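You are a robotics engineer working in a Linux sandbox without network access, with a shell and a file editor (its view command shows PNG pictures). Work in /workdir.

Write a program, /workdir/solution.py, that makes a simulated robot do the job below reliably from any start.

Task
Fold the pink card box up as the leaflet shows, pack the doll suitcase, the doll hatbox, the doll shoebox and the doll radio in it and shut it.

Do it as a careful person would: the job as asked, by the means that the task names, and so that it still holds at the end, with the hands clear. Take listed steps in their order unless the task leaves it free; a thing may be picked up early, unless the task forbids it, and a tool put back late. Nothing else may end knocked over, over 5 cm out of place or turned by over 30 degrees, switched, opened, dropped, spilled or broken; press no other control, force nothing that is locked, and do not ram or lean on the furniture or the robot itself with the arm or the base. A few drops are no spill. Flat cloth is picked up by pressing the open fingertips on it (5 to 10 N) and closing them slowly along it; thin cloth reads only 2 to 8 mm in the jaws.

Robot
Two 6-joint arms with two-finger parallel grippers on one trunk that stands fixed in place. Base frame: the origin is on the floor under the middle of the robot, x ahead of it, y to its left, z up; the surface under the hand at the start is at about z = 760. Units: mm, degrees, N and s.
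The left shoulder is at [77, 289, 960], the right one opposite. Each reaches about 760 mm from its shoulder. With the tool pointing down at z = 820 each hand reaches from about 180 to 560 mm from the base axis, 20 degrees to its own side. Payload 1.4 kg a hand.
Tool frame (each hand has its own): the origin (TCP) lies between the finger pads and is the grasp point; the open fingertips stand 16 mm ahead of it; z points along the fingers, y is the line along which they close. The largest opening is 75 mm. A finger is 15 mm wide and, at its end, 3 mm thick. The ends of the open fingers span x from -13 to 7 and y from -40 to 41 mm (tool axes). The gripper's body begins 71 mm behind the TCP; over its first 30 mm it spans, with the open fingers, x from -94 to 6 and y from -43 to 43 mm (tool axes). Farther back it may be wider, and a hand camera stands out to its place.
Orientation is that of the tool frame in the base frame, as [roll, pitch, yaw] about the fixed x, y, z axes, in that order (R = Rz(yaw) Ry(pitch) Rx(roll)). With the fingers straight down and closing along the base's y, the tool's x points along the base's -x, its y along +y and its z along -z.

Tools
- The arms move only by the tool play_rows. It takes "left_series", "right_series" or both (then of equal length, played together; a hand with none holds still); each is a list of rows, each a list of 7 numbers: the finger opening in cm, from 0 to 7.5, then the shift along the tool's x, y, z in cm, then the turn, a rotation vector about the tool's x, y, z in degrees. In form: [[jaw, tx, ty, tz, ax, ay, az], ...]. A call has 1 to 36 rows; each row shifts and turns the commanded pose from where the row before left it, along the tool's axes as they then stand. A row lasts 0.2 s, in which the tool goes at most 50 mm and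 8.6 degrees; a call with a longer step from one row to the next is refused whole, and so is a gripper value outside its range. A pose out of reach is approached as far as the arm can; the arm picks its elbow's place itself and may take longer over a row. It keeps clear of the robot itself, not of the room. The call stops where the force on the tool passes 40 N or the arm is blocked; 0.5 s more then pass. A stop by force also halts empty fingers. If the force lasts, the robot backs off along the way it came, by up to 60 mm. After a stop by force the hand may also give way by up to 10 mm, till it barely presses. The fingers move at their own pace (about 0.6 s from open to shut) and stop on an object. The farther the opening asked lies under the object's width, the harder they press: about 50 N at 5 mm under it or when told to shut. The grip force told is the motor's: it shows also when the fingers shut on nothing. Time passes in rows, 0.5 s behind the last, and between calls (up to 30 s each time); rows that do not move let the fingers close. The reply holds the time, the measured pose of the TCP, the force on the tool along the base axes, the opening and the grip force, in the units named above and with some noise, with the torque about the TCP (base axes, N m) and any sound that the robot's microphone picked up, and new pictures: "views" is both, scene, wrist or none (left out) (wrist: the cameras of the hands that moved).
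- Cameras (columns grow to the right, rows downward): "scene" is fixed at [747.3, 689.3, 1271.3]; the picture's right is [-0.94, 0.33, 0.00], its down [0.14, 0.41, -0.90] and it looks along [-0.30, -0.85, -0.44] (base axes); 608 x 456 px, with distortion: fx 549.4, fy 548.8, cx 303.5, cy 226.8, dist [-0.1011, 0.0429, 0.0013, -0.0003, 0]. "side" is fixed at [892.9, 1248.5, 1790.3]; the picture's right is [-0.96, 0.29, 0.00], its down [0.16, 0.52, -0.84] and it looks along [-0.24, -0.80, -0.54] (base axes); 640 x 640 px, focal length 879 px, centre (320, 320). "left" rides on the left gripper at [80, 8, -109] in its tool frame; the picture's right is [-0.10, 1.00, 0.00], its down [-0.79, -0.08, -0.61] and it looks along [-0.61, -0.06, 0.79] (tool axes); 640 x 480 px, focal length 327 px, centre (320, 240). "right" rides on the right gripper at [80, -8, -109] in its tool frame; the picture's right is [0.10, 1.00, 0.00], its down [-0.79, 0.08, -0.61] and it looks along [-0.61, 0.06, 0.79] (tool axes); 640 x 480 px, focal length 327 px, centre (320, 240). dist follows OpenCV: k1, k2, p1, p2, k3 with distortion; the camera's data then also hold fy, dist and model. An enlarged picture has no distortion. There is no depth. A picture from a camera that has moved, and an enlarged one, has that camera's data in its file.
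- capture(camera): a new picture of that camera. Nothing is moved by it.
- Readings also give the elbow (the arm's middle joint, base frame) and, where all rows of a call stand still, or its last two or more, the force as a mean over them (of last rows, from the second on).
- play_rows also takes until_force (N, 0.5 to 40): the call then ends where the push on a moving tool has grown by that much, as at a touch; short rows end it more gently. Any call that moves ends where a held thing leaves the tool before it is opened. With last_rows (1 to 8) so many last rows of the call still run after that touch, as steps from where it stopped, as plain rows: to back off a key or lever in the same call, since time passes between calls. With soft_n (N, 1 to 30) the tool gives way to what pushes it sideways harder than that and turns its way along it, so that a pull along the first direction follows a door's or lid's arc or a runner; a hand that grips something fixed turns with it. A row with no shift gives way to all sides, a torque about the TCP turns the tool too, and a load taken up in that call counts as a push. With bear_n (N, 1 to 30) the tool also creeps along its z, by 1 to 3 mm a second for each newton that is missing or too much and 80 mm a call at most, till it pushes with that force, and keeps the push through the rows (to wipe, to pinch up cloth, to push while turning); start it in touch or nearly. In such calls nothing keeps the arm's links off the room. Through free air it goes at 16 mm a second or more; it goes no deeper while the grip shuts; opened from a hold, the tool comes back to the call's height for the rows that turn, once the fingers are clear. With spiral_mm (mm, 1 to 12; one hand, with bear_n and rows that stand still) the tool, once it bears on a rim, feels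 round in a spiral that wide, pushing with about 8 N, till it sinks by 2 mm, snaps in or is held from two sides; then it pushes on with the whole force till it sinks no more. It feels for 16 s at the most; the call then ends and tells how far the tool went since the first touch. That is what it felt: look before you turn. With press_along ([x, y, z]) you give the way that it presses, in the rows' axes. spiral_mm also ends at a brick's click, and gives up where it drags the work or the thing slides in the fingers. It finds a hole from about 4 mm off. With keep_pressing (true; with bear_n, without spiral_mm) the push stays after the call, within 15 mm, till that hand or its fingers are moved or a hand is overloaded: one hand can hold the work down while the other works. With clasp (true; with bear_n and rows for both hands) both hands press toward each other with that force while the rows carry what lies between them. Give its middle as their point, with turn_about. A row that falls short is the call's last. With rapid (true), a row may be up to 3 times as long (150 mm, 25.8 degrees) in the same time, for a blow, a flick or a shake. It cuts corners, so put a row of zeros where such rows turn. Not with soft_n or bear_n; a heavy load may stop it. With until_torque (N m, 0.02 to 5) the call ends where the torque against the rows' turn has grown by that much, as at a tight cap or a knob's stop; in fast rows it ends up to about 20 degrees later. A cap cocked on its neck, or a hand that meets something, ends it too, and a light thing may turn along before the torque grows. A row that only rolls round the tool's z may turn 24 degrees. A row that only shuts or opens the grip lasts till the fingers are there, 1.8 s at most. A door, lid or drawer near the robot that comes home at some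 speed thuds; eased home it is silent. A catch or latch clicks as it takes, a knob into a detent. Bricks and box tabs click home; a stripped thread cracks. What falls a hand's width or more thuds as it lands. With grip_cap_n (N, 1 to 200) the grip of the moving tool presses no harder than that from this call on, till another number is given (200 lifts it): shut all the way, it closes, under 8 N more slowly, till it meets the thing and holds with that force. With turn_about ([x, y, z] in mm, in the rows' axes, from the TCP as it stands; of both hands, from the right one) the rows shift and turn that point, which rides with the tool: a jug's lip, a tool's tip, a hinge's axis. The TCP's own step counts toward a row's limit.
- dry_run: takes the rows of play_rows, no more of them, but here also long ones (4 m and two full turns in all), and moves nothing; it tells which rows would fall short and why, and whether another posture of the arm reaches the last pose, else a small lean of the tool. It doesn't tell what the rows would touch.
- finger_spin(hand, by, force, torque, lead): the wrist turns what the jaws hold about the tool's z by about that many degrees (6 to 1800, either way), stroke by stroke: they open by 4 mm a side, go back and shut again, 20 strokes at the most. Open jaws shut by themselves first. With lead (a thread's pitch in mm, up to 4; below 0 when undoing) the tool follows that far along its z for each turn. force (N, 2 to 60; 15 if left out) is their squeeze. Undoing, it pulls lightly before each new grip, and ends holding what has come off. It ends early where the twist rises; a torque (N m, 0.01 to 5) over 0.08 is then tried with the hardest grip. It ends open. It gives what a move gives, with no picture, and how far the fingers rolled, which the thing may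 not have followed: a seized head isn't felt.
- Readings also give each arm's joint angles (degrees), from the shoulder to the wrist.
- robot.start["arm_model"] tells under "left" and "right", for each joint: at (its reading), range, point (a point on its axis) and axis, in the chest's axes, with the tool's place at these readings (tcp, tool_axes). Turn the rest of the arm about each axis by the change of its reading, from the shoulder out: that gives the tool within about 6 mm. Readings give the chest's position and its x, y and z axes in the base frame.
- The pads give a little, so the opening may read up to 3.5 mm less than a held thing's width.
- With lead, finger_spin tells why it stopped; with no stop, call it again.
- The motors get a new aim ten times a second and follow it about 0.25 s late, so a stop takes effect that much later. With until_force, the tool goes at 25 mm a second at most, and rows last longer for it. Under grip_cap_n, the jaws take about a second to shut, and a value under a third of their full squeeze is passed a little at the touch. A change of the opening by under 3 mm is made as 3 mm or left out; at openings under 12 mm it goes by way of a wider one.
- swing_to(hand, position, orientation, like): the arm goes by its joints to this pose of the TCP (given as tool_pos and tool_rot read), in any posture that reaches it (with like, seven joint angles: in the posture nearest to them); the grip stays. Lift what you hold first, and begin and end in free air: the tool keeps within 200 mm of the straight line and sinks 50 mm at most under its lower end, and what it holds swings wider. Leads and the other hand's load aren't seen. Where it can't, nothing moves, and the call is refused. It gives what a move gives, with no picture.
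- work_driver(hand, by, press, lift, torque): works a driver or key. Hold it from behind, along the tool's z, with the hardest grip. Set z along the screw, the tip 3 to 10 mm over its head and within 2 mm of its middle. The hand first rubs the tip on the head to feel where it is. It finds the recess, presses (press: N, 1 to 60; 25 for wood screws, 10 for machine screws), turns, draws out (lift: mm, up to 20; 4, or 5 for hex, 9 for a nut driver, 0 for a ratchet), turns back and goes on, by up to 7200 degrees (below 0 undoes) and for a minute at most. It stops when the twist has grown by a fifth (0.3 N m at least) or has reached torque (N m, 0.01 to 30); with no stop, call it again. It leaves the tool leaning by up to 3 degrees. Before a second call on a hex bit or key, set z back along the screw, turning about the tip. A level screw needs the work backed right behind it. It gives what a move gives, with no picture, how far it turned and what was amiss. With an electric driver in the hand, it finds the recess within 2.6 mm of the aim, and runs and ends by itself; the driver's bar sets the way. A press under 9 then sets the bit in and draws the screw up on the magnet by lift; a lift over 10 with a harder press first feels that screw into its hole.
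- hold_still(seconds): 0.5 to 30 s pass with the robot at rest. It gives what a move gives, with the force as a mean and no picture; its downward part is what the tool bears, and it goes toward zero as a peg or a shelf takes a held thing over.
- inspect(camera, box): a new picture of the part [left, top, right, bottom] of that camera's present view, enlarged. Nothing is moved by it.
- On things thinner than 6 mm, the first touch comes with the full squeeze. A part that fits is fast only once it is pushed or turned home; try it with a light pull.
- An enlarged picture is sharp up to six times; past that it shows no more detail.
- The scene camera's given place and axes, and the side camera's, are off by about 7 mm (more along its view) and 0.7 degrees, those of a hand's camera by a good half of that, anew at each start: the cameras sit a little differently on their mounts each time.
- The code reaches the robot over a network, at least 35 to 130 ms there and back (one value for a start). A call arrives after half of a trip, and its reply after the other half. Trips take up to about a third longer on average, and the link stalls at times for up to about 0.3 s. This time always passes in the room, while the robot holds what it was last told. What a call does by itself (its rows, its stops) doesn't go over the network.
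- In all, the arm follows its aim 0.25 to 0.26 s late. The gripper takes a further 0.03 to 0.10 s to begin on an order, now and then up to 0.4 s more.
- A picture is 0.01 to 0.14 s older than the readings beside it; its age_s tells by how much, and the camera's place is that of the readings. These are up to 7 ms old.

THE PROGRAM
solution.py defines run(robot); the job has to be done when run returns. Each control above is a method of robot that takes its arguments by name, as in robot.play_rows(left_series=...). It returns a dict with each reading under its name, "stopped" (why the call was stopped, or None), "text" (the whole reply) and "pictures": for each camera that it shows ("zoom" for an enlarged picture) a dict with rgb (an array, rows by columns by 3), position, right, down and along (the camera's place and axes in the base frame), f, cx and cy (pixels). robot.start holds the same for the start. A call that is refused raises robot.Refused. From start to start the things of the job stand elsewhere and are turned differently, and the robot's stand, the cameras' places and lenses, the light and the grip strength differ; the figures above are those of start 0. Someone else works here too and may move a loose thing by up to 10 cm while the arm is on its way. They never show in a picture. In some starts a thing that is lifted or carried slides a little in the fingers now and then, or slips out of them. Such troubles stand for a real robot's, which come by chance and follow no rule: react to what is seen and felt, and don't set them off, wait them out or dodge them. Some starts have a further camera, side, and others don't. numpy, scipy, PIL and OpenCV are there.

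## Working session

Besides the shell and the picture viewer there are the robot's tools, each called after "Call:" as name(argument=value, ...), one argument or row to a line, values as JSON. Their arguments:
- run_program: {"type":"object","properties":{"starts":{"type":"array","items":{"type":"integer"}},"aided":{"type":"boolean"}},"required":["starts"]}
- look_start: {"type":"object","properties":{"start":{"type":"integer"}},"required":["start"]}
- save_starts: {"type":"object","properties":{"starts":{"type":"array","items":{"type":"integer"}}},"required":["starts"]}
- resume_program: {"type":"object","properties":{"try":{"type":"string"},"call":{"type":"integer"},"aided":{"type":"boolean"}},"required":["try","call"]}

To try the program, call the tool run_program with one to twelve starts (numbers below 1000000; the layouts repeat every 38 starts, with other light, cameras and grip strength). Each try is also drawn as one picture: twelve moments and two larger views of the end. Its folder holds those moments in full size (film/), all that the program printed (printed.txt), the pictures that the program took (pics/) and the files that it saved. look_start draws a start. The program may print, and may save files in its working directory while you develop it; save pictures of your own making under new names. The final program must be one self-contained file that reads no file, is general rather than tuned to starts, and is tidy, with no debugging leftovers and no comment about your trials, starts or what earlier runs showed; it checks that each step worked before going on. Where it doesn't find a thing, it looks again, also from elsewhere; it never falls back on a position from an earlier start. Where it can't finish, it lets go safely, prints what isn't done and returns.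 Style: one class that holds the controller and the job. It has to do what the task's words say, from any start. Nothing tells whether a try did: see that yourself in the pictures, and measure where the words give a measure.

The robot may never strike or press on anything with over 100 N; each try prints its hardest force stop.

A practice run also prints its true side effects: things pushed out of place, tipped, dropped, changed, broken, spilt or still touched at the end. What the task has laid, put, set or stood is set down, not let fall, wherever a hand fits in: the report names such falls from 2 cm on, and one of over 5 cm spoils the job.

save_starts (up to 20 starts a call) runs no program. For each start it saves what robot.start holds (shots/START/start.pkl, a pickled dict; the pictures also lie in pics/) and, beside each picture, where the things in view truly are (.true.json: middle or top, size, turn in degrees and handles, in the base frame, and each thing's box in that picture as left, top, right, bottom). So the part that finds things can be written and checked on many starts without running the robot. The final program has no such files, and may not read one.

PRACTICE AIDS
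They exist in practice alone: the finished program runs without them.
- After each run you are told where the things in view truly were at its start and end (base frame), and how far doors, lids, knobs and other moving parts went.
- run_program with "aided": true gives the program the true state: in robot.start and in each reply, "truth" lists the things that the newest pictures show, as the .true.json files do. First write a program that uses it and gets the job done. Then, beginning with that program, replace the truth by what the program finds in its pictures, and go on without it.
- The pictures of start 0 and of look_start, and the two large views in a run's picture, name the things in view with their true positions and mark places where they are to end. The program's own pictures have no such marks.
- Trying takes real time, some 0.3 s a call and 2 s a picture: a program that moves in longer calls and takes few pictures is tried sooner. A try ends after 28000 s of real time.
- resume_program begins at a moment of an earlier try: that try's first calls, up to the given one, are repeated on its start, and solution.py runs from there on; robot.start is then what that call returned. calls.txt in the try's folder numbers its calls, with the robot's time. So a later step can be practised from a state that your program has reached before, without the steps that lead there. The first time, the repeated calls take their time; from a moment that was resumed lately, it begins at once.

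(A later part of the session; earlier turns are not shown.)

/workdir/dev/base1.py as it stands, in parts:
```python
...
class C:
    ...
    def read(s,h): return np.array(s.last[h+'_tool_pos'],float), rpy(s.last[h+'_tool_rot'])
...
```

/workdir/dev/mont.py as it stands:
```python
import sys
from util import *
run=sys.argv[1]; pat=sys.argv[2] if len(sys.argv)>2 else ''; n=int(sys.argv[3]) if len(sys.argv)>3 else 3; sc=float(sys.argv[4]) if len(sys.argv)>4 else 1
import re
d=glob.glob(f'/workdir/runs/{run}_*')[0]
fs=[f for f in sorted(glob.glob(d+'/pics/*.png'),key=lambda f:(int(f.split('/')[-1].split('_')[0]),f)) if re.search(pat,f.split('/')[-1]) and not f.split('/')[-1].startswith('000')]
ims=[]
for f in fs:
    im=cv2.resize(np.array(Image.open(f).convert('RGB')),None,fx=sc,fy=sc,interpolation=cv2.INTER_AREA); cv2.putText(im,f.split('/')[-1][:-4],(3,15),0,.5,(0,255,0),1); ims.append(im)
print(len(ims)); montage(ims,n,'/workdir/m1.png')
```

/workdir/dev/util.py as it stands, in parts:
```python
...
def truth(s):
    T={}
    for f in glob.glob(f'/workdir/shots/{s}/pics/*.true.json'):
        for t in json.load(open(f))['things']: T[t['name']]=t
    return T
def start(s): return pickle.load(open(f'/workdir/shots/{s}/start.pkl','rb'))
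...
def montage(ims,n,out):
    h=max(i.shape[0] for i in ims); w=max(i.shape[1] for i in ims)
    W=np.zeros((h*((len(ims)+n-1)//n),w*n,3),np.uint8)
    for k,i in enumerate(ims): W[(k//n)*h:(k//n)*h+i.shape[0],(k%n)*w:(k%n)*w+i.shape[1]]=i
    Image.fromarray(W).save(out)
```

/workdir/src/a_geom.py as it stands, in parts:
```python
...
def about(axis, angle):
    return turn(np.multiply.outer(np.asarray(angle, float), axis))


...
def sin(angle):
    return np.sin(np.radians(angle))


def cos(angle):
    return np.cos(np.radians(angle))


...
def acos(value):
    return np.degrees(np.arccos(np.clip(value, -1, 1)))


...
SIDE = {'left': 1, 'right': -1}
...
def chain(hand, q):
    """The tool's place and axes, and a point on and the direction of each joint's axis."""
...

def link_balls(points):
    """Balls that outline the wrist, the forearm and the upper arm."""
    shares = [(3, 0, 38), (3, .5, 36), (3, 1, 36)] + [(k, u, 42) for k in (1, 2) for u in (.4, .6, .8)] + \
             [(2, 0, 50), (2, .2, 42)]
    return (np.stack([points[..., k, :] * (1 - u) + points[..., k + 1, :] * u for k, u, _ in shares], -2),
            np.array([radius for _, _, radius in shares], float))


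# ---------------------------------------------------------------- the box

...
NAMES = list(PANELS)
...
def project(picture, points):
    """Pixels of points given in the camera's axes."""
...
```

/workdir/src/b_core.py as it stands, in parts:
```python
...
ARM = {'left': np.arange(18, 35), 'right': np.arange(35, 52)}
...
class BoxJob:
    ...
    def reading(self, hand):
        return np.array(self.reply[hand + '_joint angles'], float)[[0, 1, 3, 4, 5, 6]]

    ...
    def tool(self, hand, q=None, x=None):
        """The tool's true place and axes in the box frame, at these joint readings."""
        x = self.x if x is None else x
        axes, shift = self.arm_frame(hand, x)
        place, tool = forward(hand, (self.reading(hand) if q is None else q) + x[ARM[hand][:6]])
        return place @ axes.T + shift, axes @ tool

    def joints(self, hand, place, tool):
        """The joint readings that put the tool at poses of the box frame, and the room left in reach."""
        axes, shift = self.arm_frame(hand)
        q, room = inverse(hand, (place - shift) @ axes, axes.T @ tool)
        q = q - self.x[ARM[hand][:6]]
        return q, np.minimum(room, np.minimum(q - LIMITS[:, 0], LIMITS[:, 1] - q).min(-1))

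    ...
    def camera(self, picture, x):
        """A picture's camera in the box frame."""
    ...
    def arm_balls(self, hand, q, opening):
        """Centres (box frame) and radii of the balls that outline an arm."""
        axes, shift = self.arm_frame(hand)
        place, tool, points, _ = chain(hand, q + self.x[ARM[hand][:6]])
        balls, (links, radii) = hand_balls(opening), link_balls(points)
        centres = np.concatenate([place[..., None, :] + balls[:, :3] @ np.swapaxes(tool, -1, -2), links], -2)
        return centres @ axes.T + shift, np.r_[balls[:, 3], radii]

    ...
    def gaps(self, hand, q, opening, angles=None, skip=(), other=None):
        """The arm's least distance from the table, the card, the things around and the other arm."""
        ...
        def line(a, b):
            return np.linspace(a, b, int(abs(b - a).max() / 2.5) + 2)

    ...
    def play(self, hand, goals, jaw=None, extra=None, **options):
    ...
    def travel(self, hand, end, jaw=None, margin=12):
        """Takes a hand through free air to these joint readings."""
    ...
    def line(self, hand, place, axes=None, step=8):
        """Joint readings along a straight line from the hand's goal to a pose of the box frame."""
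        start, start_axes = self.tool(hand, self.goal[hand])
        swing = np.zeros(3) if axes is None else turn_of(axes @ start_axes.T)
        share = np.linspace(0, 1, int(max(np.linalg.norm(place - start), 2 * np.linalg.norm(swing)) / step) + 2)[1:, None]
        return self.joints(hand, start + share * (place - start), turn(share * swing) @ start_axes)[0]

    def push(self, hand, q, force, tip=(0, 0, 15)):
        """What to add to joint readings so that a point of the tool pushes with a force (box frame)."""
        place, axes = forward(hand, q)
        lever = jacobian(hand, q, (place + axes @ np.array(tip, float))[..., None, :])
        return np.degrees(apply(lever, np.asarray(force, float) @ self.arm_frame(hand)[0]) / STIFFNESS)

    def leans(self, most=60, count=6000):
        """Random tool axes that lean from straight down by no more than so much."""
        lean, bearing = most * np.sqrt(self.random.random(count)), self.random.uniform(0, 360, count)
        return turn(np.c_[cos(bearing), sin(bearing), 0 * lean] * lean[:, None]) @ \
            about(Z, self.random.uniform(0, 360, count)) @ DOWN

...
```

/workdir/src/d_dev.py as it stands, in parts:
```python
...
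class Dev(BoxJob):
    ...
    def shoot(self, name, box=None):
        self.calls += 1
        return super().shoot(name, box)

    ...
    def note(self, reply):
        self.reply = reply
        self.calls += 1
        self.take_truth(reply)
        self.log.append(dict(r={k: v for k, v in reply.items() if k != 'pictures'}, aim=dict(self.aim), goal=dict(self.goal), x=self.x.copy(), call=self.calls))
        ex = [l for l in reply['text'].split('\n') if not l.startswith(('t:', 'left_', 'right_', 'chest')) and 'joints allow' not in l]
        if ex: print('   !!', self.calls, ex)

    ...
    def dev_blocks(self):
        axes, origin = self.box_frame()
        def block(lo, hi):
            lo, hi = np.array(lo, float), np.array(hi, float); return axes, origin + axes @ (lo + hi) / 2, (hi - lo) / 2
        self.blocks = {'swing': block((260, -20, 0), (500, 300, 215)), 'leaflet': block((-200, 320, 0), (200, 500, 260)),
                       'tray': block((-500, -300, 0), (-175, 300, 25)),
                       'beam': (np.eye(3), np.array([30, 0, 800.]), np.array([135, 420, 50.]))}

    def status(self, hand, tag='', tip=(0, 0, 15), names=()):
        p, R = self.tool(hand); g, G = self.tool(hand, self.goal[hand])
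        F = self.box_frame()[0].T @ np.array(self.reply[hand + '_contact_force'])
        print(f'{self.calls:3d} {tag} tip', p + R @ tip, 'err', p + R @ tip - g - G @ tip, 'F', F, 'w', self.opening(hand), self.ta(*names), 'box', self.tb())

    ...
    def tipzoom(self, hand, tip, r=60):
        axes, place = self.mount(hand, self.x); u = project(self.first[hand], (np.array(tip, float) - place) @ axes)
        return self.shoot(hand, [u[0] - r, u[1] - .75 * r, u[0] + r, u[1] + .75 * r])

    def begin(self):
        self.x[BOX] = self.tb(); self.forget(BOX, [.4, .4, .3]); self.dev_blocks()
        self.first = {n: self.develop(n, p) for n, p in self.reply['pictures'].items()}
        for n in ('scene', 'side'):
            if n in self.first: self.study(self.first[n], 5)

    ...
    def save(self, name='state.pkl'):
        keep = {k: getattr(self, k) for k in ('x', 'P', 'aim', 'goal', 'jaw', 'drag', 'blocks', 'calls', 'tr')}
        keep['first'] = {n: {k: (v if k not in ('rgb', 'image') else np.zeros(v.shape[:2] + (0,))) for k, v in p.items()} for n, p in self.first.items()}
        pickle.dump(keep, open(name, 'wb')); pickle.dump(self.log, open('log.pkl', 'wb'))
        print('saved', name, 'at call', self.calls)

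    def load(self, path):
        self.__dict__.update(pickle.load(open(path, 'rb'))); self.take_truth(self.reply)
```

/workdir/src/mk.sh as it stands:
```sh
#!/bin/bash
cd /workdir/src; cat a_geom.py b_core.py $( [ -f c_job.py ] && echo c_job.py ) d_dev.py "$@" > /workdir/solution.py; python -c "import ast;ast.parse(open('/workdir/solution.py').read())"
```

Call:
resume_program(
  try="013_start25",
  call=38,
  aided=true,
)

```text
start 25: the program ran to its end; ended at 112 s after 18 calls; force stops 0; side effects: gift is still touched; picture: runs/014_start25/film.png
truly, at the start (base frame, mm): pink card box middle [397.0, -119.0, 761.0], turned -125.0 degrees; doll suitcase middle [655.0, 205.0, 773.0], turned 163.0 degrees; pink card box inside top [399.0, -120.0, 763.0], turned -125.0 degrees; doll hatbox middle [569.0, 235.0, 773.0], turned 159.0 degrees; doll shoebox middle [624.0, 125.0, 773.0], turned 152.0 degrees; doll radio middle [539.0, 158.0, 772.0], turned 165.0 degrees; pink card box inner wall middle [275.0, -32.0, 761.0], turned to 0.0 degrees (shut 90.0, open 0.0); pink card box wall top middle [297.0, -48.0, 761.0], turned to -0.0 degrees (shut 90.0, open 0.0); pink card box front wall middle [319.0, -64.0, 761.0], turned to -0.0 degrees (shut 90.0, open 0.0); pink card box right front ear middle [248.0, -161.0, 761.0], turned to -0.0 degrees (shut 90.0, open 0.0); pink card box right side middle [328.0, -217.0, 761.0], turned to 0.0 degrees (shut 90.0, open 0.0); pink card box left front ear middle [387.0, 36.0, 761.0], turned to -0.0 degrees (shut 90.0, open 0.0); pink card box left side middle [467.0, -20.0, 761.0], turned to 0.0 degrees (shut 90.0, open 0.0); pink card box back wall middle [476.0, -174.0, 761.0], turned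 to -0.0 degrees (shut 90.0, open 0.0); pink card box right back ear middle [406.0, -272.0, 761.0], turned to 0.0 degrees (shut 90.0, open 0.0); small white tray middle [597.0, 180.0, 765.0], turned 159.0 degrees
truly, at the end (base frame, mm): pink card box middle [398.0, -118.0, 761.0], turned -125.0 degrees; doll suitcase middle [655.0, 205.0, 773.0], turned 163.0 degrees; pink card box inside top [399.0, -119.0, 763.0], turned -125.0 degrees; doll hatbox middle [569.0, 235.0, 773.0], turned 159.0 degrees; doll shoebox middle [624.0, 125.0, 773.0], turned 152.0 degrees; doll radio middle [539.0, 158.0, 772.0], turned 165.0 degrees; pink card box right side middle [328.0, -217.0, 762.0], turned to 0.9 degrees (shut 90.0, open 0.0); pink card box front wall middle [319.0, -64.0, 762.0], turned to 0.0 degrees (shut 90.0, open 0.0); pink card box right back ear middle [407.0, -272.0, 762.0], turned to 0.0 degrees (shut 90.0, open 0.0); pink card box left side middle [467.0, -20.0, 762.0], turned to 0.0 degrees (shut 90.0, open 0.0); pink card box left front ear middle [387.0, 36.0, 762.0], turned to 0.0 degrees (shut 90.0, open 0.0); pink card box wall top middle [297.0, -48.0, 762.0], turned to -0.0 degrees (shut 90.0, open 0.0); pink card box inner wall middle [275.0, -32.0, 762.0], turned to -0.0 degrees (shut 90.0, open 0.0); pink card box right front ear middle [249.0, -161.0, 762.0], turned to 0.0 degrees (shut 90.0, open 0.0); pink card box back wall middle [476.0, -173.0, 761.0], turned to 0.0 degrees (shut 90.0, open 0.0); pink card box left back ear middle [545.0, -74.0, 762.0], turned to 0.0 degrees (shut 90.0, open 0.0)
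truly, parts that move: pink card box inner wall turns from 90 (shut) to 0 (open) degrees: 0 at the start, 0 to 0 on the way, -0 at the end; pink card box wall top turns from 90 (shut) to 0 (open) degrees: -0 at the start, -0 to -0 on the way, -0 at the end; pink card box front wall turns from 90 (shut) to 0 (open) degrees: -0 at the start, -0 to -0 on the way, 0 at the end; pink card box right front ear turns from 90 (shut) to 0 (open) degrees: -0 at the start, -0 to -0 on the way, 0 at the end; pink card box right side turns from 90 (shut) to 0 (open) degrees: 0 at the start, 0 to 4.2 on the way, 0.9 at the end; pink card box left front ear turns from 90 (shut) to 0 (open) degrees: -0 at the start, -0 to -0 on the way, 0 at the end; pink card box left side turns from 90 (shut) to 0 (open) degrees: 0 at the start, 0 to 0 on the way, 0 at the end; pink card box back wall turns from 90 (shut) to 0 (open) degrees: -0 at the start, -0 to -0 on the way, 0 at the end
 40 in 2 tip [148.5  20.1   1.3] err [-0.3  0.8  0.3] F [ 2.3 -1.2  1.6] w 0.0 sideR=-0 earR=0 box [ 397. -119. -125.]
 41 in 4 tip [142.4  21.5   2. ] err [-6.4  2.2  1. ] F [3.5 0.7 0.3] w 0.0 sideR=-0 earR=0 box [ 397. -119. -125.]
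 42 in 6 tip [142.4  21.5   2. ] err [-6.4  2.2  1. ] F [ 5.3 -0.9  0.2] w 0.0 sideR=0 earR=0 box [ 397. -119. -125.]
 44 up 0 tip [142.4  21.5   2. ] err [-6.4  2.2  1. ] F [ 5.1 -1.7 -0.3] w 0.0 sideR=0 earR=0 box [ 397. -119. -125.]
 45 up 1 tip [142.4  21.    2.1] err [-6.4  1.7  1.1] F [5.  0.3 0.3] w 0.0 sideR=0 earR=0 box [ 397. -119. -125.]
 46 up 2 tip [141.9  21.6   2.3] err [-6.8  2.3  1.4] F [ 6.1  0.6 -1.5] w 0.0 sideR=0 earR=0 box [ 397. -119. -125.]
 48 up 3 tip [141.7  21.9   2.8] err [-7.   2.6  1.8] F [ 6.   0.9 -1.6] w 0.0 sideR=0 earR=0 box [ 397. -119. -125.]
 49 up 4 tip [141.6  22.1   3.6] err [-7.2  2.8  2.6] F [ 5.3 -0.4 -2.3] w 0.0 sideR=2 earR=0 box [ 397. -119. -125.]
 51 up 5 tip [141.3  22.    4.9] err [-7.4  2.7  3.9] F [ 5.9 -0.5 -0.9] w 0.0 sideR=3 earR=0 box [ 397. -119. -125.]
 52 up 6 tip [141.6  22.2   4.8] err [-7.2  2.9  3.8] F [ 4.9  0.3 -1.2] w 0.0 sideR=3 earR=0 box [ 397. -119. -125.]
 54 up 7 tip [141.3  22.4   5.7] err [-7.5  3.   4.7] F [ 5.1 -0.5 -1.2] w 0.0 sideR=4 earR=0 box [ 398. -118. -125.]
 55 up 8 tip [118.6  28.3  15. ] err [-30.2   9.   14. ] F [-1.1  1.3 -1.4] w 0.0 sideR=1 earR=0 box [ 398. -118. -125.]
saved end.pkl at call 56
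```

```bash
cd /workdir/dev; python mont.py 014 zoom 3 0.7
```

```text
6
```

View /workdir/m1.png

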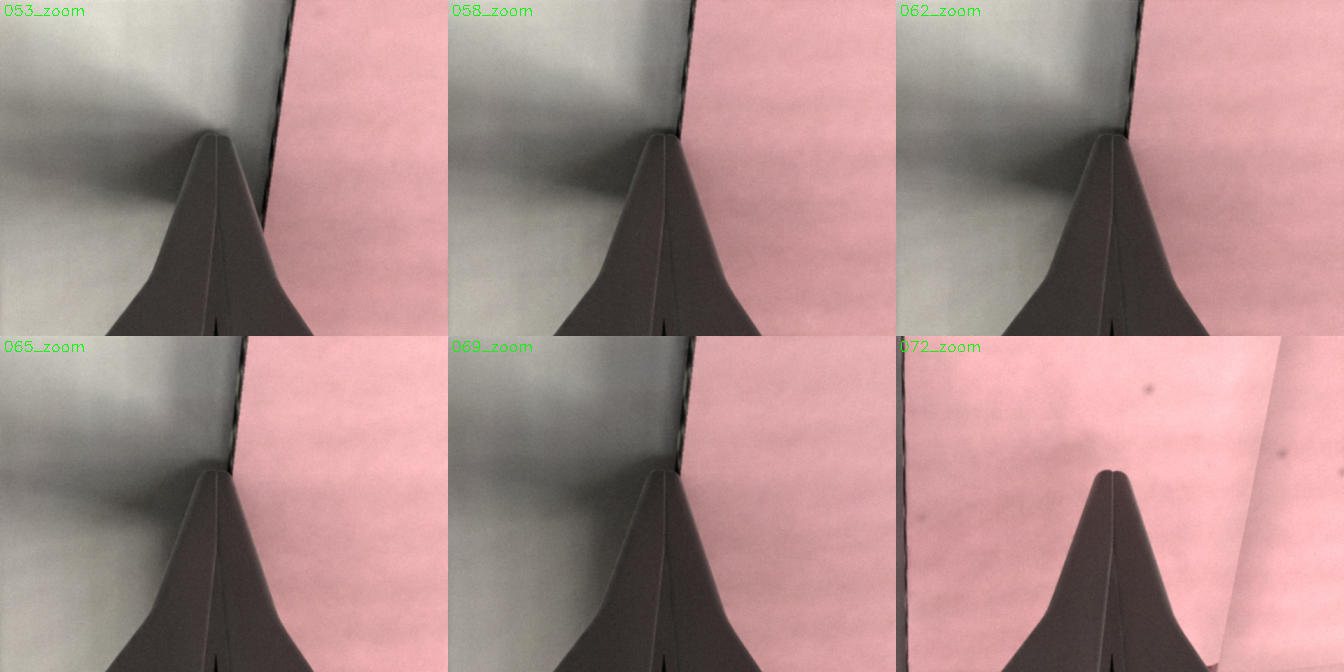

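```bash
cd /workdir/src; cat > e3.py <<'EOF'


def run(robot):
    c = Dev(robot); c.load('/workdir/runs/013_start25/state.pkl')
    h = 'right'; s = -1; w = 40; y = 25
    c.play(h, c.line(h, c.tool(h)[0] + [0, 0, 20]), w)
    for lean, f in ((8, 5), (20, 5), (8, 8), (30, 5)):
        R = about(Y, lean) @ np.array([np.cross(s * X, -Z), s * X, -Z]).T
        tip = np.array([.75, s * w / 2, 15.5])
        at = lambda p: np.array(p, float) - R @ tip
        st = lambda t: c.status(h, t, tip, ('sideR', 'earR'))
        print('lean', lean, 'f', f)
        c.play(h, c.line(h, at([146.5, y, 30]), R))
        c.play(h, c.line(h, at([146.5, y, -1.5]), step=4)); st('down')
        q = c.reading(h); c.goal[h] = q
        c.play(h, [q] * 4, extra=[c.push(h, q, [-f * u, 0, -2]) for u in (.4, .7, 1, 1)]); st(f'in')
        c.tipzoom(h, tip)
        q = c.reading(h); c.goal[h] = q; p, R = c.tool(h); p = p + R @ tip
        a0 = 0
        for a in (10, 20, 35):
            A = np.linspace(a0, a, 7)[1:]; a0 = a
            G = c.joints(h, at(p + 48 * np.c_[cos(A) - 1, 0 * A, sin(A)]), R)[0]
            c.play(h, G, extra=c.push(h, G, np.c_[-f * cos(A), 0 * A, -f * sin(A) + 1])); st(f'arc {a}')
            if c.tr['right side']['now'] < a / 2: break
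            if a == 10: c.tipzoom(h, tip)
        else:
            c.save()
            c.play(h, c.line(h, at([152, y, 20]), R)); st('released')
            break
    c.save('end.pkl')
EOF
./mk.sh e3.py
```

```text
(no output)
```

Call:
resume_program(
  try="013_start25",
  call=38,
  aided=true,
)

```text
start 25: the program ran to its end; ended at 135 s after 25 calls; force stops 0; side effects: gift is still touched; picture: runs/015_start25/film.png
truly, at the start (base frame, mm): pink card box middle [397.0, -119.0, 761.0], turned -125.0 degrees; doll suitcase middle [655.0, 205.0, 773.0], turned 163.0 degrees; pink card box inside top [399.0, -120.0, 763.0], turned -125.0 degrees; doll hatbox middle [569.0, 235.0, 773.0], turned 159.0 degrees; doll shoebox middle [624.0, 125.0, 773.0], turned 152.0 degrees; doll radio middle [539.0, 158.0, 772.0], turned 165.0 degrees; pink card box inner wall middle [275.0, -32.0, 761.0], turned to 0.0 degrees (shut 90.0, open 0.0); pink card box wall top middle [297.0, -48.0, 761.0], turned to -0.0 degrees (shut 90.0, open 0.0); pink card box front wall middle [319.0, -64.0, 761.0], turned to -0.0 degrees (shut 90.0, open 0.0); pink card box right front ear middle [248.0, -161.0, 761.0], turned to -0.0 degrees (shut 90.0, open 0.0); pink card box right side middle [328.0, -217.0, 761.0], turned to 0.0 degrees (shut 90.0, open 0.0); pink card box left front ear middle [387.0, 36.0, 761.0], turned to -0.0 degrees (shut 90.0, open 0.0); pink card box left side middle [467.0, -20.0, 761.0], turned to 0.0 degrees (shut 90.0, open 0.0); pink card box back wall middle [476.0, -174.0, 761.0], turned to -0.0 degrees (shut 90.0, open 0.0); pink card box right back ear middle [406.0, -272.0, 761.0], turned to 0.0 degrees (shut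 90.0, open 0.0); small white tray middle [597.0, 180.0, 765.0], turned 159.0 degrees
truly, at the end (base frame, mm): pink card box middle [402.0, -114.0, 761.0], turned -123.0 degrees; doll suitcase middle [655.0, 205.0, 773.0], turned 163.0 degrees; pink card box inside top [404.0, -115.0, 763.0], turned -123.0 degrees; doll hatbox middle [569.0, 235.0, 773.0], turned 159.0 degrees; doll shoebox middle [624.0, 125.0, 773.0], turned 152.0 degrees; doll radio middle [539.0, 158.0, 772.0], turned 165.0 degrees; pink card box right side middle [337.0, -216.0, 762.0], turned to 0.1 degrees (shut 90.0, open 0.0); pink card box front wall middle [321.0, -62.0, 762.0], turned to 0.0 degrees (shut 90.0, open 0.0); pink card box right back ear middle [417.0, -267.0, 762.0], turned to 0.1 degrees (shut 90.0, open 0.0); pink card box left side middle [467.0, -13.0, 762.0], turned to 0.0 degrees (shut 90.0, open 0.0); pink card box wall top middle [298.0, -48.0, 762.0], turned to -0.0 degrees (shut 90.0, open 0.0); pink card box left front ear middle [385.0, 40.0, 762.0], turned to 0.0 degrees (shut 90.0, open 0.0); pink card box inner wall middle [276.0, -33.0, 762.0], turned to -0.0 degrees (shut 90.0, open 0.0); pink card box right front ear middle [255.0, -163.0, 762.0], turned to 0.1 degrees (shut 90.0, open 0.0); pink card box back wall middle [483.0, -166.0, 761.0], turned to 0.0 degrees (shut 90.0, open 0.0); pink card box left back ear middle [547.0, -64.0, 762.0], turned to 0.0 degrees (shut 90.0, open 0.0)
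truly, parts that move: pink card box inner wall turns from 90 (shut) to 0 (open) degrees: 0 at the start, 0 to 0 on the way, -0 at the end; pink card box wall top turns from 90 (shut) to 0 (open) degrees: -0 at the start, -0 to -0 on the way, -0 at the end; pink card box front wall turns from 90 (shut) to 0 (open) degrees: -0 at the start, -0 to -0 on the way, 0 at the end; pink card box right front ear turns from 90 (shut) to 0 (open) degrees: -0 at the start, -0 to 0.1 on the way, 0.1 at the end; pink card box right side turns from 90 (shut) to 0 (open) degrees: 0 at the start, 0 to 8.2 on the way, 0.1 at the end; pink card box left front ear turns from 90 (shut) to 0 (open) degrees: -0 at the start, -0 to -0 on the way, 0 at the end; pink card box left side turns from 90 (shut) to 0 (open) degrees: 0 at the start, 0 to 0 on the way, 0 at the end; pink card box back wall turns from 90 (shut) to 0 (open) degrees: -0 at the start, -0 to -0 on the way, 0 at the end
lean 8 f 5
 41 down tip [146.5  24.4   0.8] err [ 0.  -0.6  2.3] F [ 0.8 -0.1  4.8] w 40.0 sideR=-0 earR=0 box [ 400. -116. -124.]
 42 in tip [138.3  27.1   1.6] err [-8.3  2.7  0.8] F [ 2.7 -0.1  0.7] w 40.3 sideR=0 earR=0 box [ 400. -116. -124.]
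 44 arc 10 tip [136.5  27.9   8.5] err [-1.   0.8 -1.5] F [ 4.   0.5 -1.9] w 40.3 sideR=7 earR=0 box [ 400. -116. -124.]
 46 arc 20 tip [109.3  38.   23.2] err [-26.   10.9   5.2] F [ 0.1  0.6 -0.4] w 40.0 sideR=0 earR=0 box [ 400. -116. -124.]
lean 20 f 5
 48 down tip [147.9  24.    1.4] err [ 1.4 -1.   2.9] F [1.4 0.3 6.7] w 40.0 sideR=0 earR=0 box [ 400. -116. -124.]
 49 in tip [137.3  28.    4.4] err [-10.6   4.    3. ] F [ 1.4 -0.5 -0.2] w 40.0 sideR=-0 earR=0 box [ 400. -116. -124.]
 51 arc 10 tip [112.   38.1  23.7] err [-24.6  10.1  10.9] F [-0.3  1.7 -0.8] w 40.0 sideR=-0 earR=0 box [ 400. -116. -124.]
lean 8 f 8
 53 down tip [146.8  25.7   1. ] err [0.3 0.7 2.5] F [0.1 0.8 4.9] w 40.0 sideR=-0 earR=0 box [ 400. -116. -124.]
 54 in tip [136.9  27.8   1.7] err [-9.9  2.   0.7] F [ 5.9 -1.5 -0.7] w 40.5 sideR=0 earR=0 box [ 400. -116. -124.]
 56 arc 10 tip [133.2  30.4   8.5] err [-3.   2.7 -1.5] F [ 7.7  0.5 -3.3] w 40.7 sideR=8 earR=0 box [ 402. -114. -123.]
 58 arc 20 tip [97.2 41.2 27.1] err [-36.8  13.4   9. ] F [ 0.5  0.3 -0.5] w 40.0 sideR=0 earR=0 box [ 402. -114. -123.]
lean 30 f 5
   !! 60 ['the right forearm leant on something, up to 4 N']
 60 down tip [146.8  24.7   1.7] err [ 0.3 -0.3  3.2] F [ 2.1 -0.4  7.6] w 40.0 sideR=0 earR=0 box [ 402. -114. -123.]
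 61 in tip [135.4  29.8   6.5] err [-11.5   5.1   4.8] F [ 0.5 -0.4 -0.1] w 40.0 sideR=0 earR=0 box [ 402. -114. -123.]
 63 arc 10 tip [114.5  38.2  26.8] err [-20.2   8.4  11.9] F [ 0.6  0.7 -2. ] w 40.0 sideR=0 earR=0 box [ 402. -114. -123.]
saved end.pkl at call 63
```

```bash
cd /workdir/src; cat > e3.py <<'EOF'


def run(robot):
    c = Dev(robot); c.load('/workdir/runs/013_start25/state.pkl')
    h = 'right'; w = 40; x = 117
    c.play(h, c.line(h, c.tool(h)[0] + [0, 0, 30]))
    for lean, f in ((8, 4), (8, 6)):
        opts = []
        for s in (1, -1):
            R = about(X, lean) @ np.array([np.cross(-s * Y, -Z), -s * Y, -Z]).T
            tip = np.array([.75, s * w / 2, 15.5]); q, room = c.joints(h, np.array([x, -130, 1]) - R @ tip, R)
            g = c.gaps(h, q, w); print(s, q, room, {k: round(g[k]) for k in ('beam', 'arm', 'swing')}); opts.append((min(room, g['beam'], g['arm']), s, R, tip))
        _, s, R, tip = max(opts)
        at = lambda p: np.array(p, float) - R @ tip
        st = lambda t: c.status(h, t, tip, ('sideR', 'earR'))
        print('lean', lean, 'f', f)
        c.travel(h, c.joints(h, at([x, -131, 30]), R)[0], w)
        c.play(h, c.line(h, at([x, -131, -1.5]), step=4)); st('down')
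        q = c.reading(h); c.goal[h] = q
        c.play(h, [q] * 4, extra=[c.push(h, q, [0, f * u, -2]) for u in (.4, .7, 1, 1)]); st(f'in')
        q = c.reading(h); c.goal[h] = q; p, R = c.tool(h); p = p + R @ tip
        a0 = 0
        for a in (6, 12, 18, 24, 32, 40, 50):
            A = np.linspace(a0, a, 5)[1:]; a0 = a
            G = c.joints(h, at(p + 60 * np.c_[0 * A, 1 - cos(A), sin(A)]), R)[0]
            c.play(h, G, extra=c.push(h, G, np.c_[0 * A, f * cos(A), -f * sin(A) + .5])); st(f'arc {a}')
            if c.tr['right front ear']['now'] < a / 3: break
            if a == 18: c.tipzoom(h, tip)
        else:
            c.save()
            c.play(h, c.line(h, at([x, -140, 40]), R)); st('released')
            c.note(robot.hold_still(seconds=10)); st('wait')
            c.shoot(h)
            break
    c.save('end.pkl')
EOF
./mk.sh e3.py
```

```text
(no output)
```

Call:
resume_program(
  try="013_start25",
  call=38,
  aided=true,
)

```text
start 25: the program ran to its end; ended at 115 s after 9 calls; force stops 0; side effects: gift is still touched; picture: runs/016_start25/film.png
truly, at the start (base frame, mm): pink card box middle [397.0, -119.0, 761.0], turned -125.0 degrees; doll suitcase middle [655.0, 205.0, 773.0], turned 163.0 degrees; pink card box inside top [399.0, -120.0, 763.0], turned -125.0 degrees; doll hatbox middle [569.0, 235.0, 773.0], turned 159.0 degrees; doll shoebox middle [624.0, 125.0, 773.0], turned 152.0 degrees; doll radio middle [539.0, 158.0, 772.0], turned 165.0 degrees; pink card box inner wall middle [275.0, -32.0, 761.0], turned to 0.0 degrees (shut 90.0, open 0.0); pink card box wall top middle [297.0, -48.0, 761.0], turned to -0.0 degrees (shut 90.0, open 0.0); pink card box front wall middle [319.0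, -64.0, 761.0], turned to -0.0 degrees (shut 90.0, open 0.0); pink card box right front ear middle [248.0, -161.0, 761.0], turned to -0.0 degrees (shut 90.0, open 0.0); pink card box right side middle [328.0, -217.0, 761.0], turned to 0.0 degrees (shut 90.0, open 0.0); pink card box left front ear middle [387.0, 36.0, 761.0], turned to -0.0 degrees (shut 90.0, open 0.0); pink card box left side middle [467.0, -20.0, 761.0], turned to 0.0 degrees (shut 90.0, open 0.0); pink card box back wall middle [476.0, -174.0, 761.0], turned to -0.0 degrees (shut 90.0, open 0.0); pink card box right back ear middle [406.0, -272.0, 761.0], turned to 0.0 degrees (shut 90.0, open 0.0); small white tray middle [597.0, 180.0, 765.0], turned 159.0 degrees
truly, at the end (base frame, mm): pink card box middle [397.0, -119.0, 761.0], turned -125.0 degrees; doll suitcase middle [655.0, 205.0, 773.0], turned 163.0 degrees; pink card box inside top [398.0, -120.0, 763.0], turned -125.0 degrees; doll hatbox middle [569.0, 235.0, 773.0], turned 159.0 degrees; doll shoebox middle [624.0, 125.0, 773.0], turned 152.0 degrees; doll radio middle [539.0, 158.0, 772.0], turned 165.0 degrees; pink card box front wall middle [319.0, -64.0, 761.0], turned to 0.0 degrees (shut 90.0, open 0.0); pink card box right front ear middle [248.0, -161.0, 761.0], turned to 0.0 degrees (shut 90.0, open 0.0); pink card box right side middle [328.0, -217.0, 761.0], turned to -0.0 degrees (shut 90.0, open 0.0); pink card box left side middle [467.0, -20.0, 761.0], turned to 0.0 degrees (shut 90.0, open 0.0); pink card box left front ear middle [387.0, 36.0, 762.0], turned to 0.0 degrees (shut 90.0, open 0.0); pink card box wall top middle [296.0, -48.0, 762.0], turned to -0.0 degrees (shut 90.0, open 0.0); pink card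 box inner wall middle [274.0, -32.0, 762.0], turned to -0.0 degrees (shut 90.0, open 0.0); pink card box back wall middle [475.0, -174.0, 761.0], turned to 0.0 degrees (shut 90.0, open 0.0); pink card box left back ear middle [544.0, -75.0, 762.0], turned to 0.0 degrees (shut 90.0, open 0.0); pink card box right back ear middle [406.0, -272.0, 761.0], turned to 0.0 degrees (shut 90.0, open 0.0)
truly, parts that move: pink card box inner wall turns from 90 (shut) to 0 (open) degrees: 0 at the start, 0 to 0 on the way, -0 at the end; pink card box wall top turns from 90 (shut) to 0 (open) degrees: -0 at the start, -0 to -0 on the way, -0 at the end; pink card box front wall turns from 90 (shut) to 0 (open) degrees: -0 at the start, -0 to -0 on the way, 0 at the end; pink card box right front ear turns from 90 (shut) to 0 (open) degrees: -0 at the start, -0 to -0 on the way, 0 at the end; pink card box right side turns from 90 (shut) to 0 (open) degrees: 0 at the start, 0 to 0 on the way, -0 at the end; pink card box left front ear turns from 90 (shut) to 0 (open) degrees: -0 at the start, -0 to -0 on the way, 0 at the end; pink card box left side turns from 90 (shut) to 0 (open) degrees: 0 at the start, 0 to 0 on the way, 0 at the end; pink card box back wall turns from 90 (shut) to 0 (open) degrees: -0 at the start, -0 to -0 on the way, 0 at the end
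1 [ 45.7  20.6 132.3  27.9  96.4  -9.8] 42.217105327558244 {'beam': 19, 'arm': 13, 'swing': 94}
-1 [ 41.8   5.4 153.4  21.5  96.3 166.1] -49.449789982080006 {'beam': -21, 'arm': 24, 'swing': 80}
lean 8 f 4
   !! 40 ['right hand out of reach, approached as far as the arm can: row 19 (row 19: the arm would meet the other arm; short by 4.0 mm and 3.0 degrees)', 'the right forearm leant on something, up to 10 N']
   !! 41 ['right hand out of reach, approached as far as the arm can: row 1 (row 1: the arm would meet the other arm; short by 8.0 mm and 1.0 degrees)', 'the right forearm leant on something, up to 10 N']
 41 down tip [ 120.6 -114.4   29.1] err [ 0. -0.  0.] F [ 0.   4.5 -0.5] w 40.0 sideR=-0 earR=0 box [ 397. -119. -125.]
   !! 42 ['the right forearm leant on something, up to 10 N']
 42 in tip [ 121.7 -104.    29.3] err [ 1.1 10.4  0.2] F [0.8 3.1 0. ] w 40.0 sideR=-0 earR=0 box [ 397. -119. -125.]
   !! 43 ['the right forearm leant on something, up to 10 N']
 43 arc 6 tip [131.1 -94.   35.6] err [9.5 9.7 0.1] F [ 0.4  3.1 -2.6] w 40.0 sideR=-0 earR=0 box [ 397. -119. -125.]
1 [ 45.7  20.6 132.3  27.9  96.4  -9.8] 42.217105327558244 {'beam': 19, 'arm': 13, 'swing': 94}
-1 [ 41.8   5.4 153.4  21.5  96.3 166.1] -49.449789982080006 {'beam': -21, 'arm': 24, 'swing': 80}
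lean 8 f 6
   !! 44 ['right hand out of reach, approached as far as the arm can: row 1 (row 1: the arm would meet the other arm; short by 16.0 mm and 3.0 degrees)', 'the right forearm leant on something, up to 12 N']
   !! 45 ['right hand out of reach, approached as far as the arm can: row 1 (row 1: the arm would meet the other arm; short by 7.0 mm and 0.0 degrees)', 'the right forearm leant on something, up to 12 N']
 45 down tip [132.1 -95.2  35.4] err [-0.  0. -0.] F [ 0.2  4.6 -1.2] w 40.0 sideR=-0 earR=0 box [ 397. -119. -125.]
   !! 46 ['the right forearm leant on something, up to 12 N']
 46 in tip [134.  -78.7  38.1] err [ 1.9 16.5  2.7] F [ 0.1  3.2 -1.1] w 40.0 sideR=-0 earR=0 box [ 397. -119. -125.]
   !! 47 ['the right forearm leant on something, up to 10 N']
 47 arc 6 tip [141.6 -63.5  46.5] err [ 7.6 14.9  2.1] F [ 0.3  2.8 -2.3] w 40.0 sideR=-0 earR=0 box [ 397. -119. -125.]
saved end.pkl at call 47
```

```bash
cd /workdir; ls runs/016_start25/film; python -c "
from PIL import Image
im=Image.open('runs/016_start25/film.png'); print(im.size)"
```

```text
00_99s.png
01_99s.png
02_107s.png
03_107s.png
04_107s.png
05_107s.png
06_114s.png
07_114s.png
08_114s.png
09_114s.png
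10_115s.png
11_115s.png
(1280, 1000)
```

View /workdir/runs/016_start25/film.png

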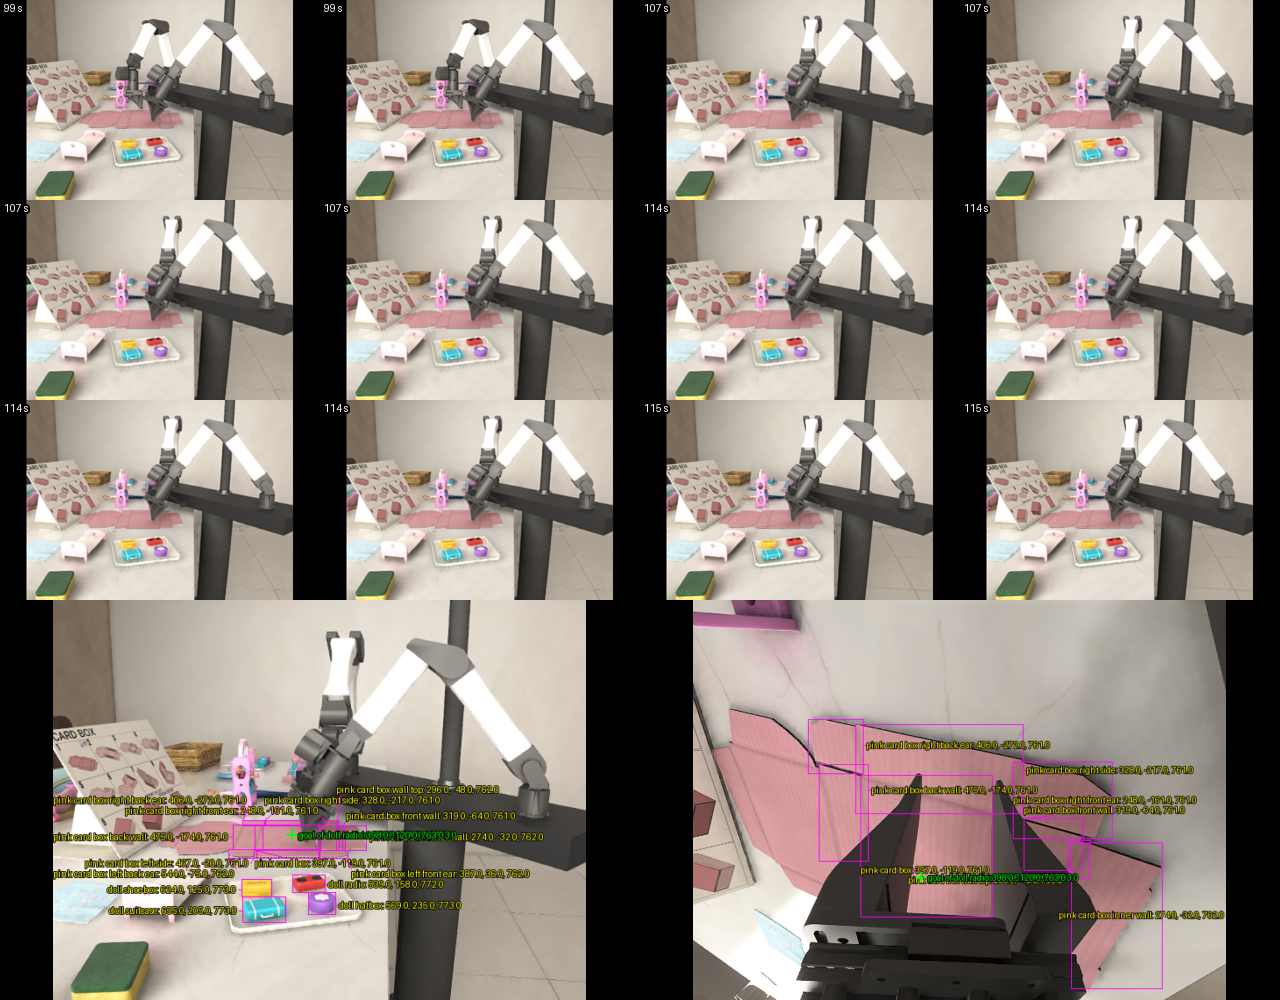

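```bash
cd /workdir/dev; cat > lib.py <<'EOF'
import sys,types,numpy as np,pickle,cv2,os
from util import start,truth,montage,loadpic,glob
src=''.join(open('/workdir/src/'+f).read() for f in ('a_geom.py','b_core.py','c_job.py','d_dev.py') if os.path.exists('/workdir/src/'+f))
open('/workdir/dev/_all.py','w').write(src)
from _all import *
def fake(s):
    d=start(s); d['truth']=list(truth(s).values())
    return Dev(types.SimpleNamespace(start=d))
EOF
cat > t23.py <<'EOF'
from lib import *
ims=[]
for s in (25,3,16,8):
    c=fake(s); c.begin(); pic=c.first['scene']; ax,eye=c.camera(pic,c.x)
    im=cv2.resize((255*(pic['rgb']/255.)**.6).astype(np.uint8),None,fx=2.5,fy=2.5,interpolation=cv2.INTER_CUBIC)
    for h in SIDE:
        C,r=c.arm_balls(h,c.reading(h),75); v=(C-eye)@ax; u=project(pic,v)
        for uu,vv,rr in zip(u,v,r): cv2.circle(im,np.int32(uu*2.5).tolist(),int(rr*2.5*pic['f']/vv[2]),(0,255,0) if h=='left' else (255,255,0),1)
    u=project(pic,(c.tool('left')[0]-eye)@ax)*2.5; x0=int(np.clip(u[0]-300,0,720)); y0=int(np.clip(u[1]-600,0,400)); ims.append(im[y0:y0+700,x0:x0+800])
montage(ims,2,'/workdir/m1.png')
EOF
python t23.py >/dev/null
```

```text
(no output)
```

View /workdir/m1.png

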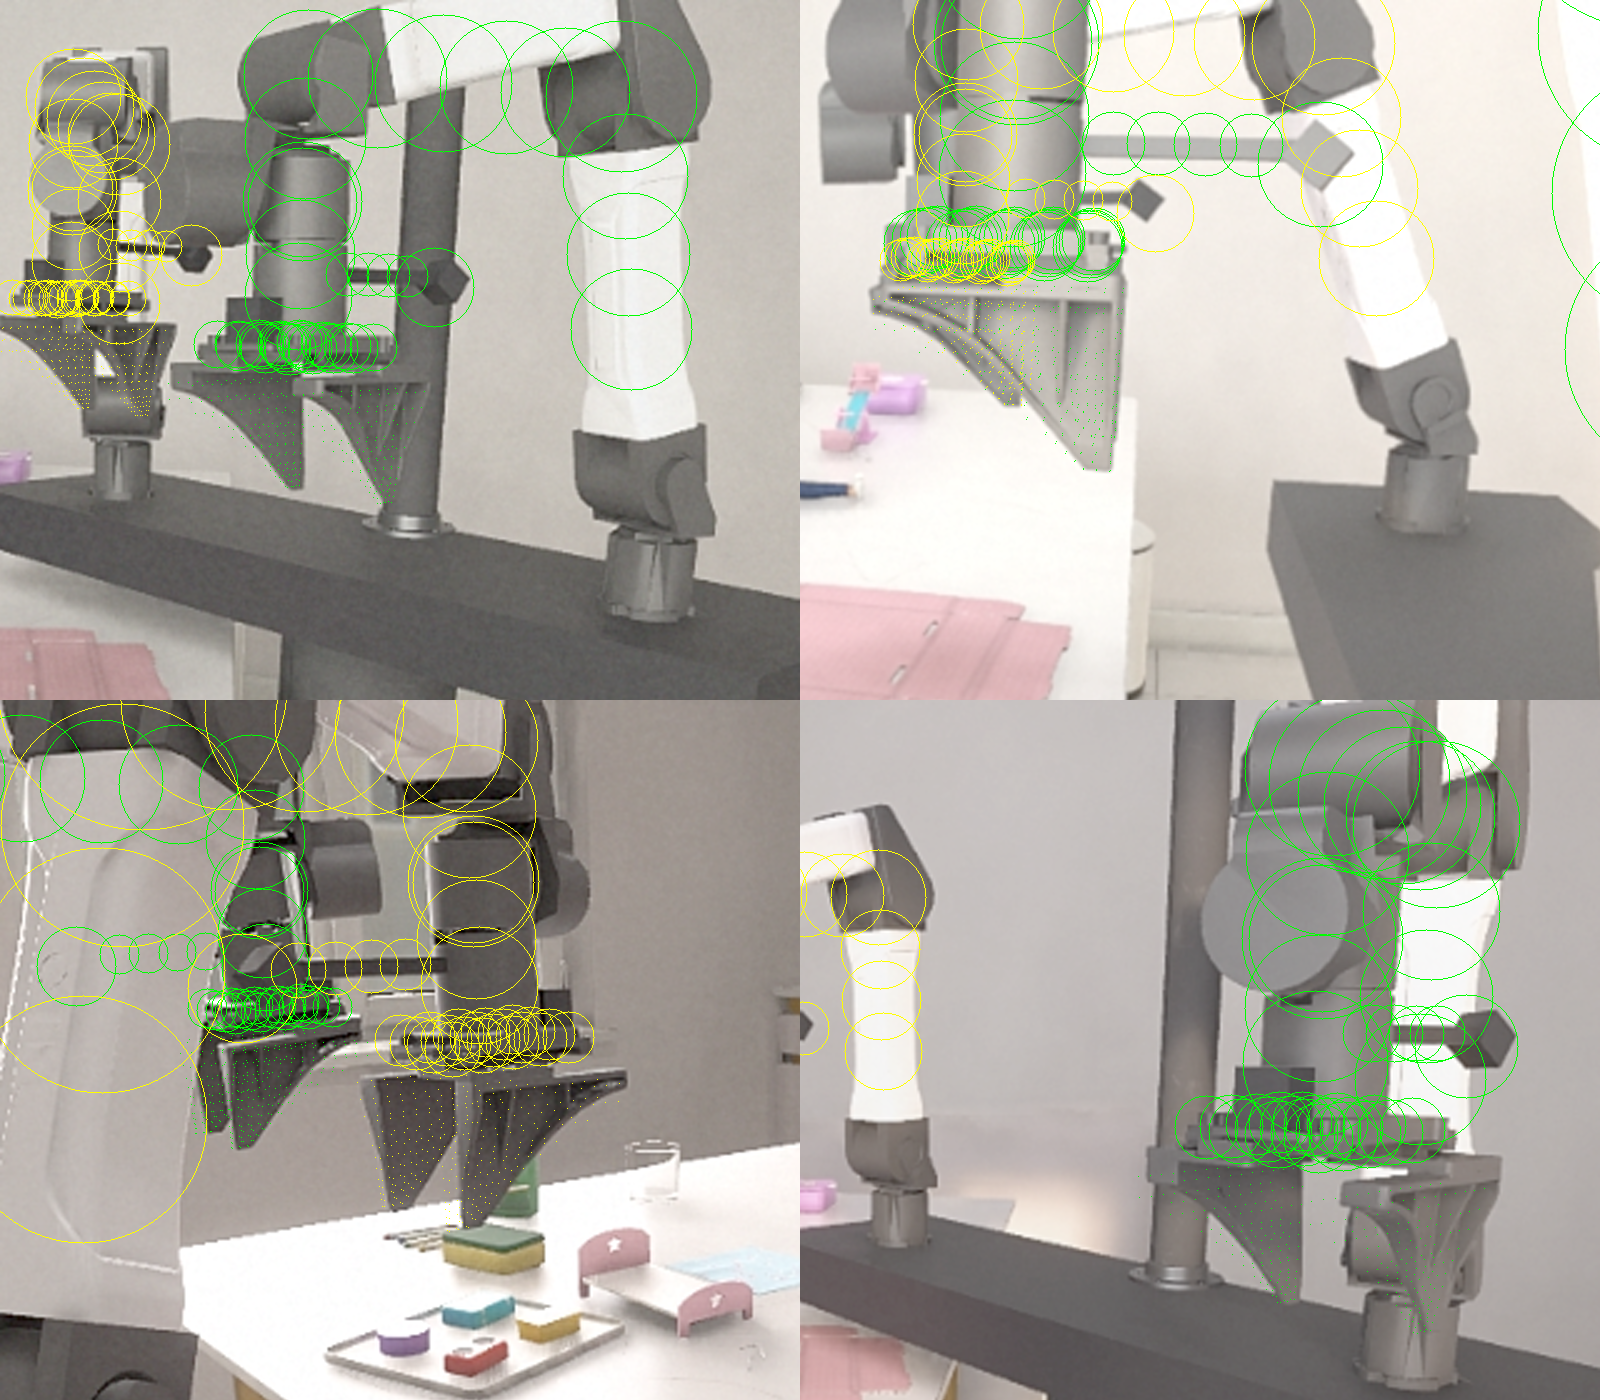

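```bash
cd /workdir/src; python - <<'EOF'
s=open('a_geom.py').read()
a=s.index('def link_balls'); b=s.index('# ---------------------------------------------------------------- the box')
s=s[:a]+'''def link_balls(points, directions, side):
    """Balls that outline the wrist with its motor, the forearm and the upper arm."""
    shares = [(3, 0, 42), (3, .5, 38), (3, 1, 38)] + [(k, u, 44) for k in (1, 2) for u in (.4, .6, .8)] + \\
             [(2, 0, 52), (2, .2, 50)]
    centres = [points[..., k, :] * (1 - u) + points[..., k + 1, :] * u for k, u, _ in shares]
    centres += [points[..., 4, :] + side * out * directions[..., 4, :] for out in (45, 70)]
    return np.stack(centres, -2), np.array([radius for _, _, radius in shares] + [38, 38.])


'''+s[b:]
open('a_geom.py','w').write(s)
s=open('b_core.py').read()
s=s.replace("place, tool, points, _ = chain(hand, q + self.x[ARM[hand][:6]])","place, tool, points, directions = chain(hand, q + self.x[ARM[hand][:6]])").replace("link_balls(points)","link_balls(points, directions, SIDE[hand])")
open('b_core.py','w').write(s)
s=open('d_dev.py').read()
s=s.replace("""np.array([135, 420, 50.]))}""","""np.array([135, 420, 50.])),
                       'post': (np.eye(3), np.array([20, 0, 1200.]), np.array([40, 30, 400.]))}""")
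s+='''
    def press(c, h, spots, others, force=15, most=40):
        R = c.leans(most); spots = np.array(spots, float)[c.random.integers(len(spots), size=len(R))]
        P = np.c_[spots, np.full(len(R), 3.)] - R @ [6.5, 0, 15.5]
        q, room = c.joints(h, P, R); up, room2 = c.joints(h, P + 30 * Z, R)
        ok = np.nonzero((room > 8) & (room2 > 8) & (R[:, 2, 0] < -abs(R[:, 2, 1])))[0][:300]
        g = np.min([c.gaps(h, q[ok], 0, other=o, skip=NAMES)['arm'] for o in others], 0)
        G = c.gaps(h, q[ok], 0, skip=('base', 'arm')); G.pop('table'); g2 = np.min(list(G.values()), 0)
        k = ok[(np.minimum(g, 50) + .05 * g + 3 * np.minimum(g2, 12)).argmax()]
        print('press lean', acos(-R[k, 2, 2]), spots[k], q[k], 'gap', g.max())
        c.travel(h, up[k], 0); c.play(h, c.line(h, P[k], step=6))
        c.play(h, [q[k]] * 3, extra=[c.push(h, q[k], [0, 0, -force * u]) for u in (.4, .8, 1.2)]); c.status(h, 'pressed', tip=(6.5, 0, 15.5))

    def unpress(c, h):
        c.play(h, c.line(h, c.tool(h, c.goal[h])[0] + 35 * Z, step=10))
'''
open('d_dev.py','w').write(s)
EOF
cat > e3.py <<'EOF'


def run(robot):
    c = Dev(robot); c.load('/workdir/runs/011_start25/state.pkl'); c.dev_blocks()
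    c.drag = {hand: np.array([.25, .55, .5, .38, .38, .35]) for hand in SIDE}
    h = 'right'; w = 40; x = 117; s = 1; lean = 8
    R = about(X, lean) @ np.array([np.cross(-s * Y, -Z), -s * Y, -Z]).T
    tip = np.array([.75, s * w / 2, 15.5])
    at = lambda p: np.array(p, float) - R @ tip
    st = lambda t: c.status(h, t, tip, ('sideR', 'earR'))
    c.press('left', [(-45, 40), (-60, 0), (-60, 40)], [(c.joints(h, at(p), R)[0], w) for p in ([x, -131, 0], [x, -70, 50])])
    for f in (4, 6):
        c.travel(h, c.joints(h, at([x, -131, 30]), R)[0], w)
        c.play(h, c.line(h, at([x, -131, -1.5]), step=4)); st('down')
        q = c.reading(h); c.goal[h] = q
        c.play(h, [q] * 4, extra=[c.push(h, q, [0, f * u, -2]) for u in (.4, .7, 1, 1)]); st(f'in')
        q = c.reading(h); c.goal[h] = q; p, R = c.tool(h); p = p + R @ tip
        a0 = 0
        for a in (6, 12, 18, 24, 32, 40, 50):
            A = np.linspace(a0, a, 5)[1:]; a0 = a
            G = c.joints(h, at(p + 60 * np.c_[0 * A, 1 - cos(A), sin(A)]), R)[0]
            c.play(h, G, extra=c.push(h, G, np.c_[0 * A, f * cos(A), -f * sin(A) + .5])); st(f'arc {a}')
            if c.tr['right front ear']['now'] < a / 3: break
            if a == 18: c.tipzoom(h, tip)
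        else:
            c.save()
            c.play(h, c.line(h, at([x, -140, 40]), R)); st('released')
            c.note(robot.hold_still(seconds=10)); st('wait')
            c.shoot(h)
            break
    c.save('end.pkl')
EOF
./mk.sh e3.py
```

```text
(no output)
```

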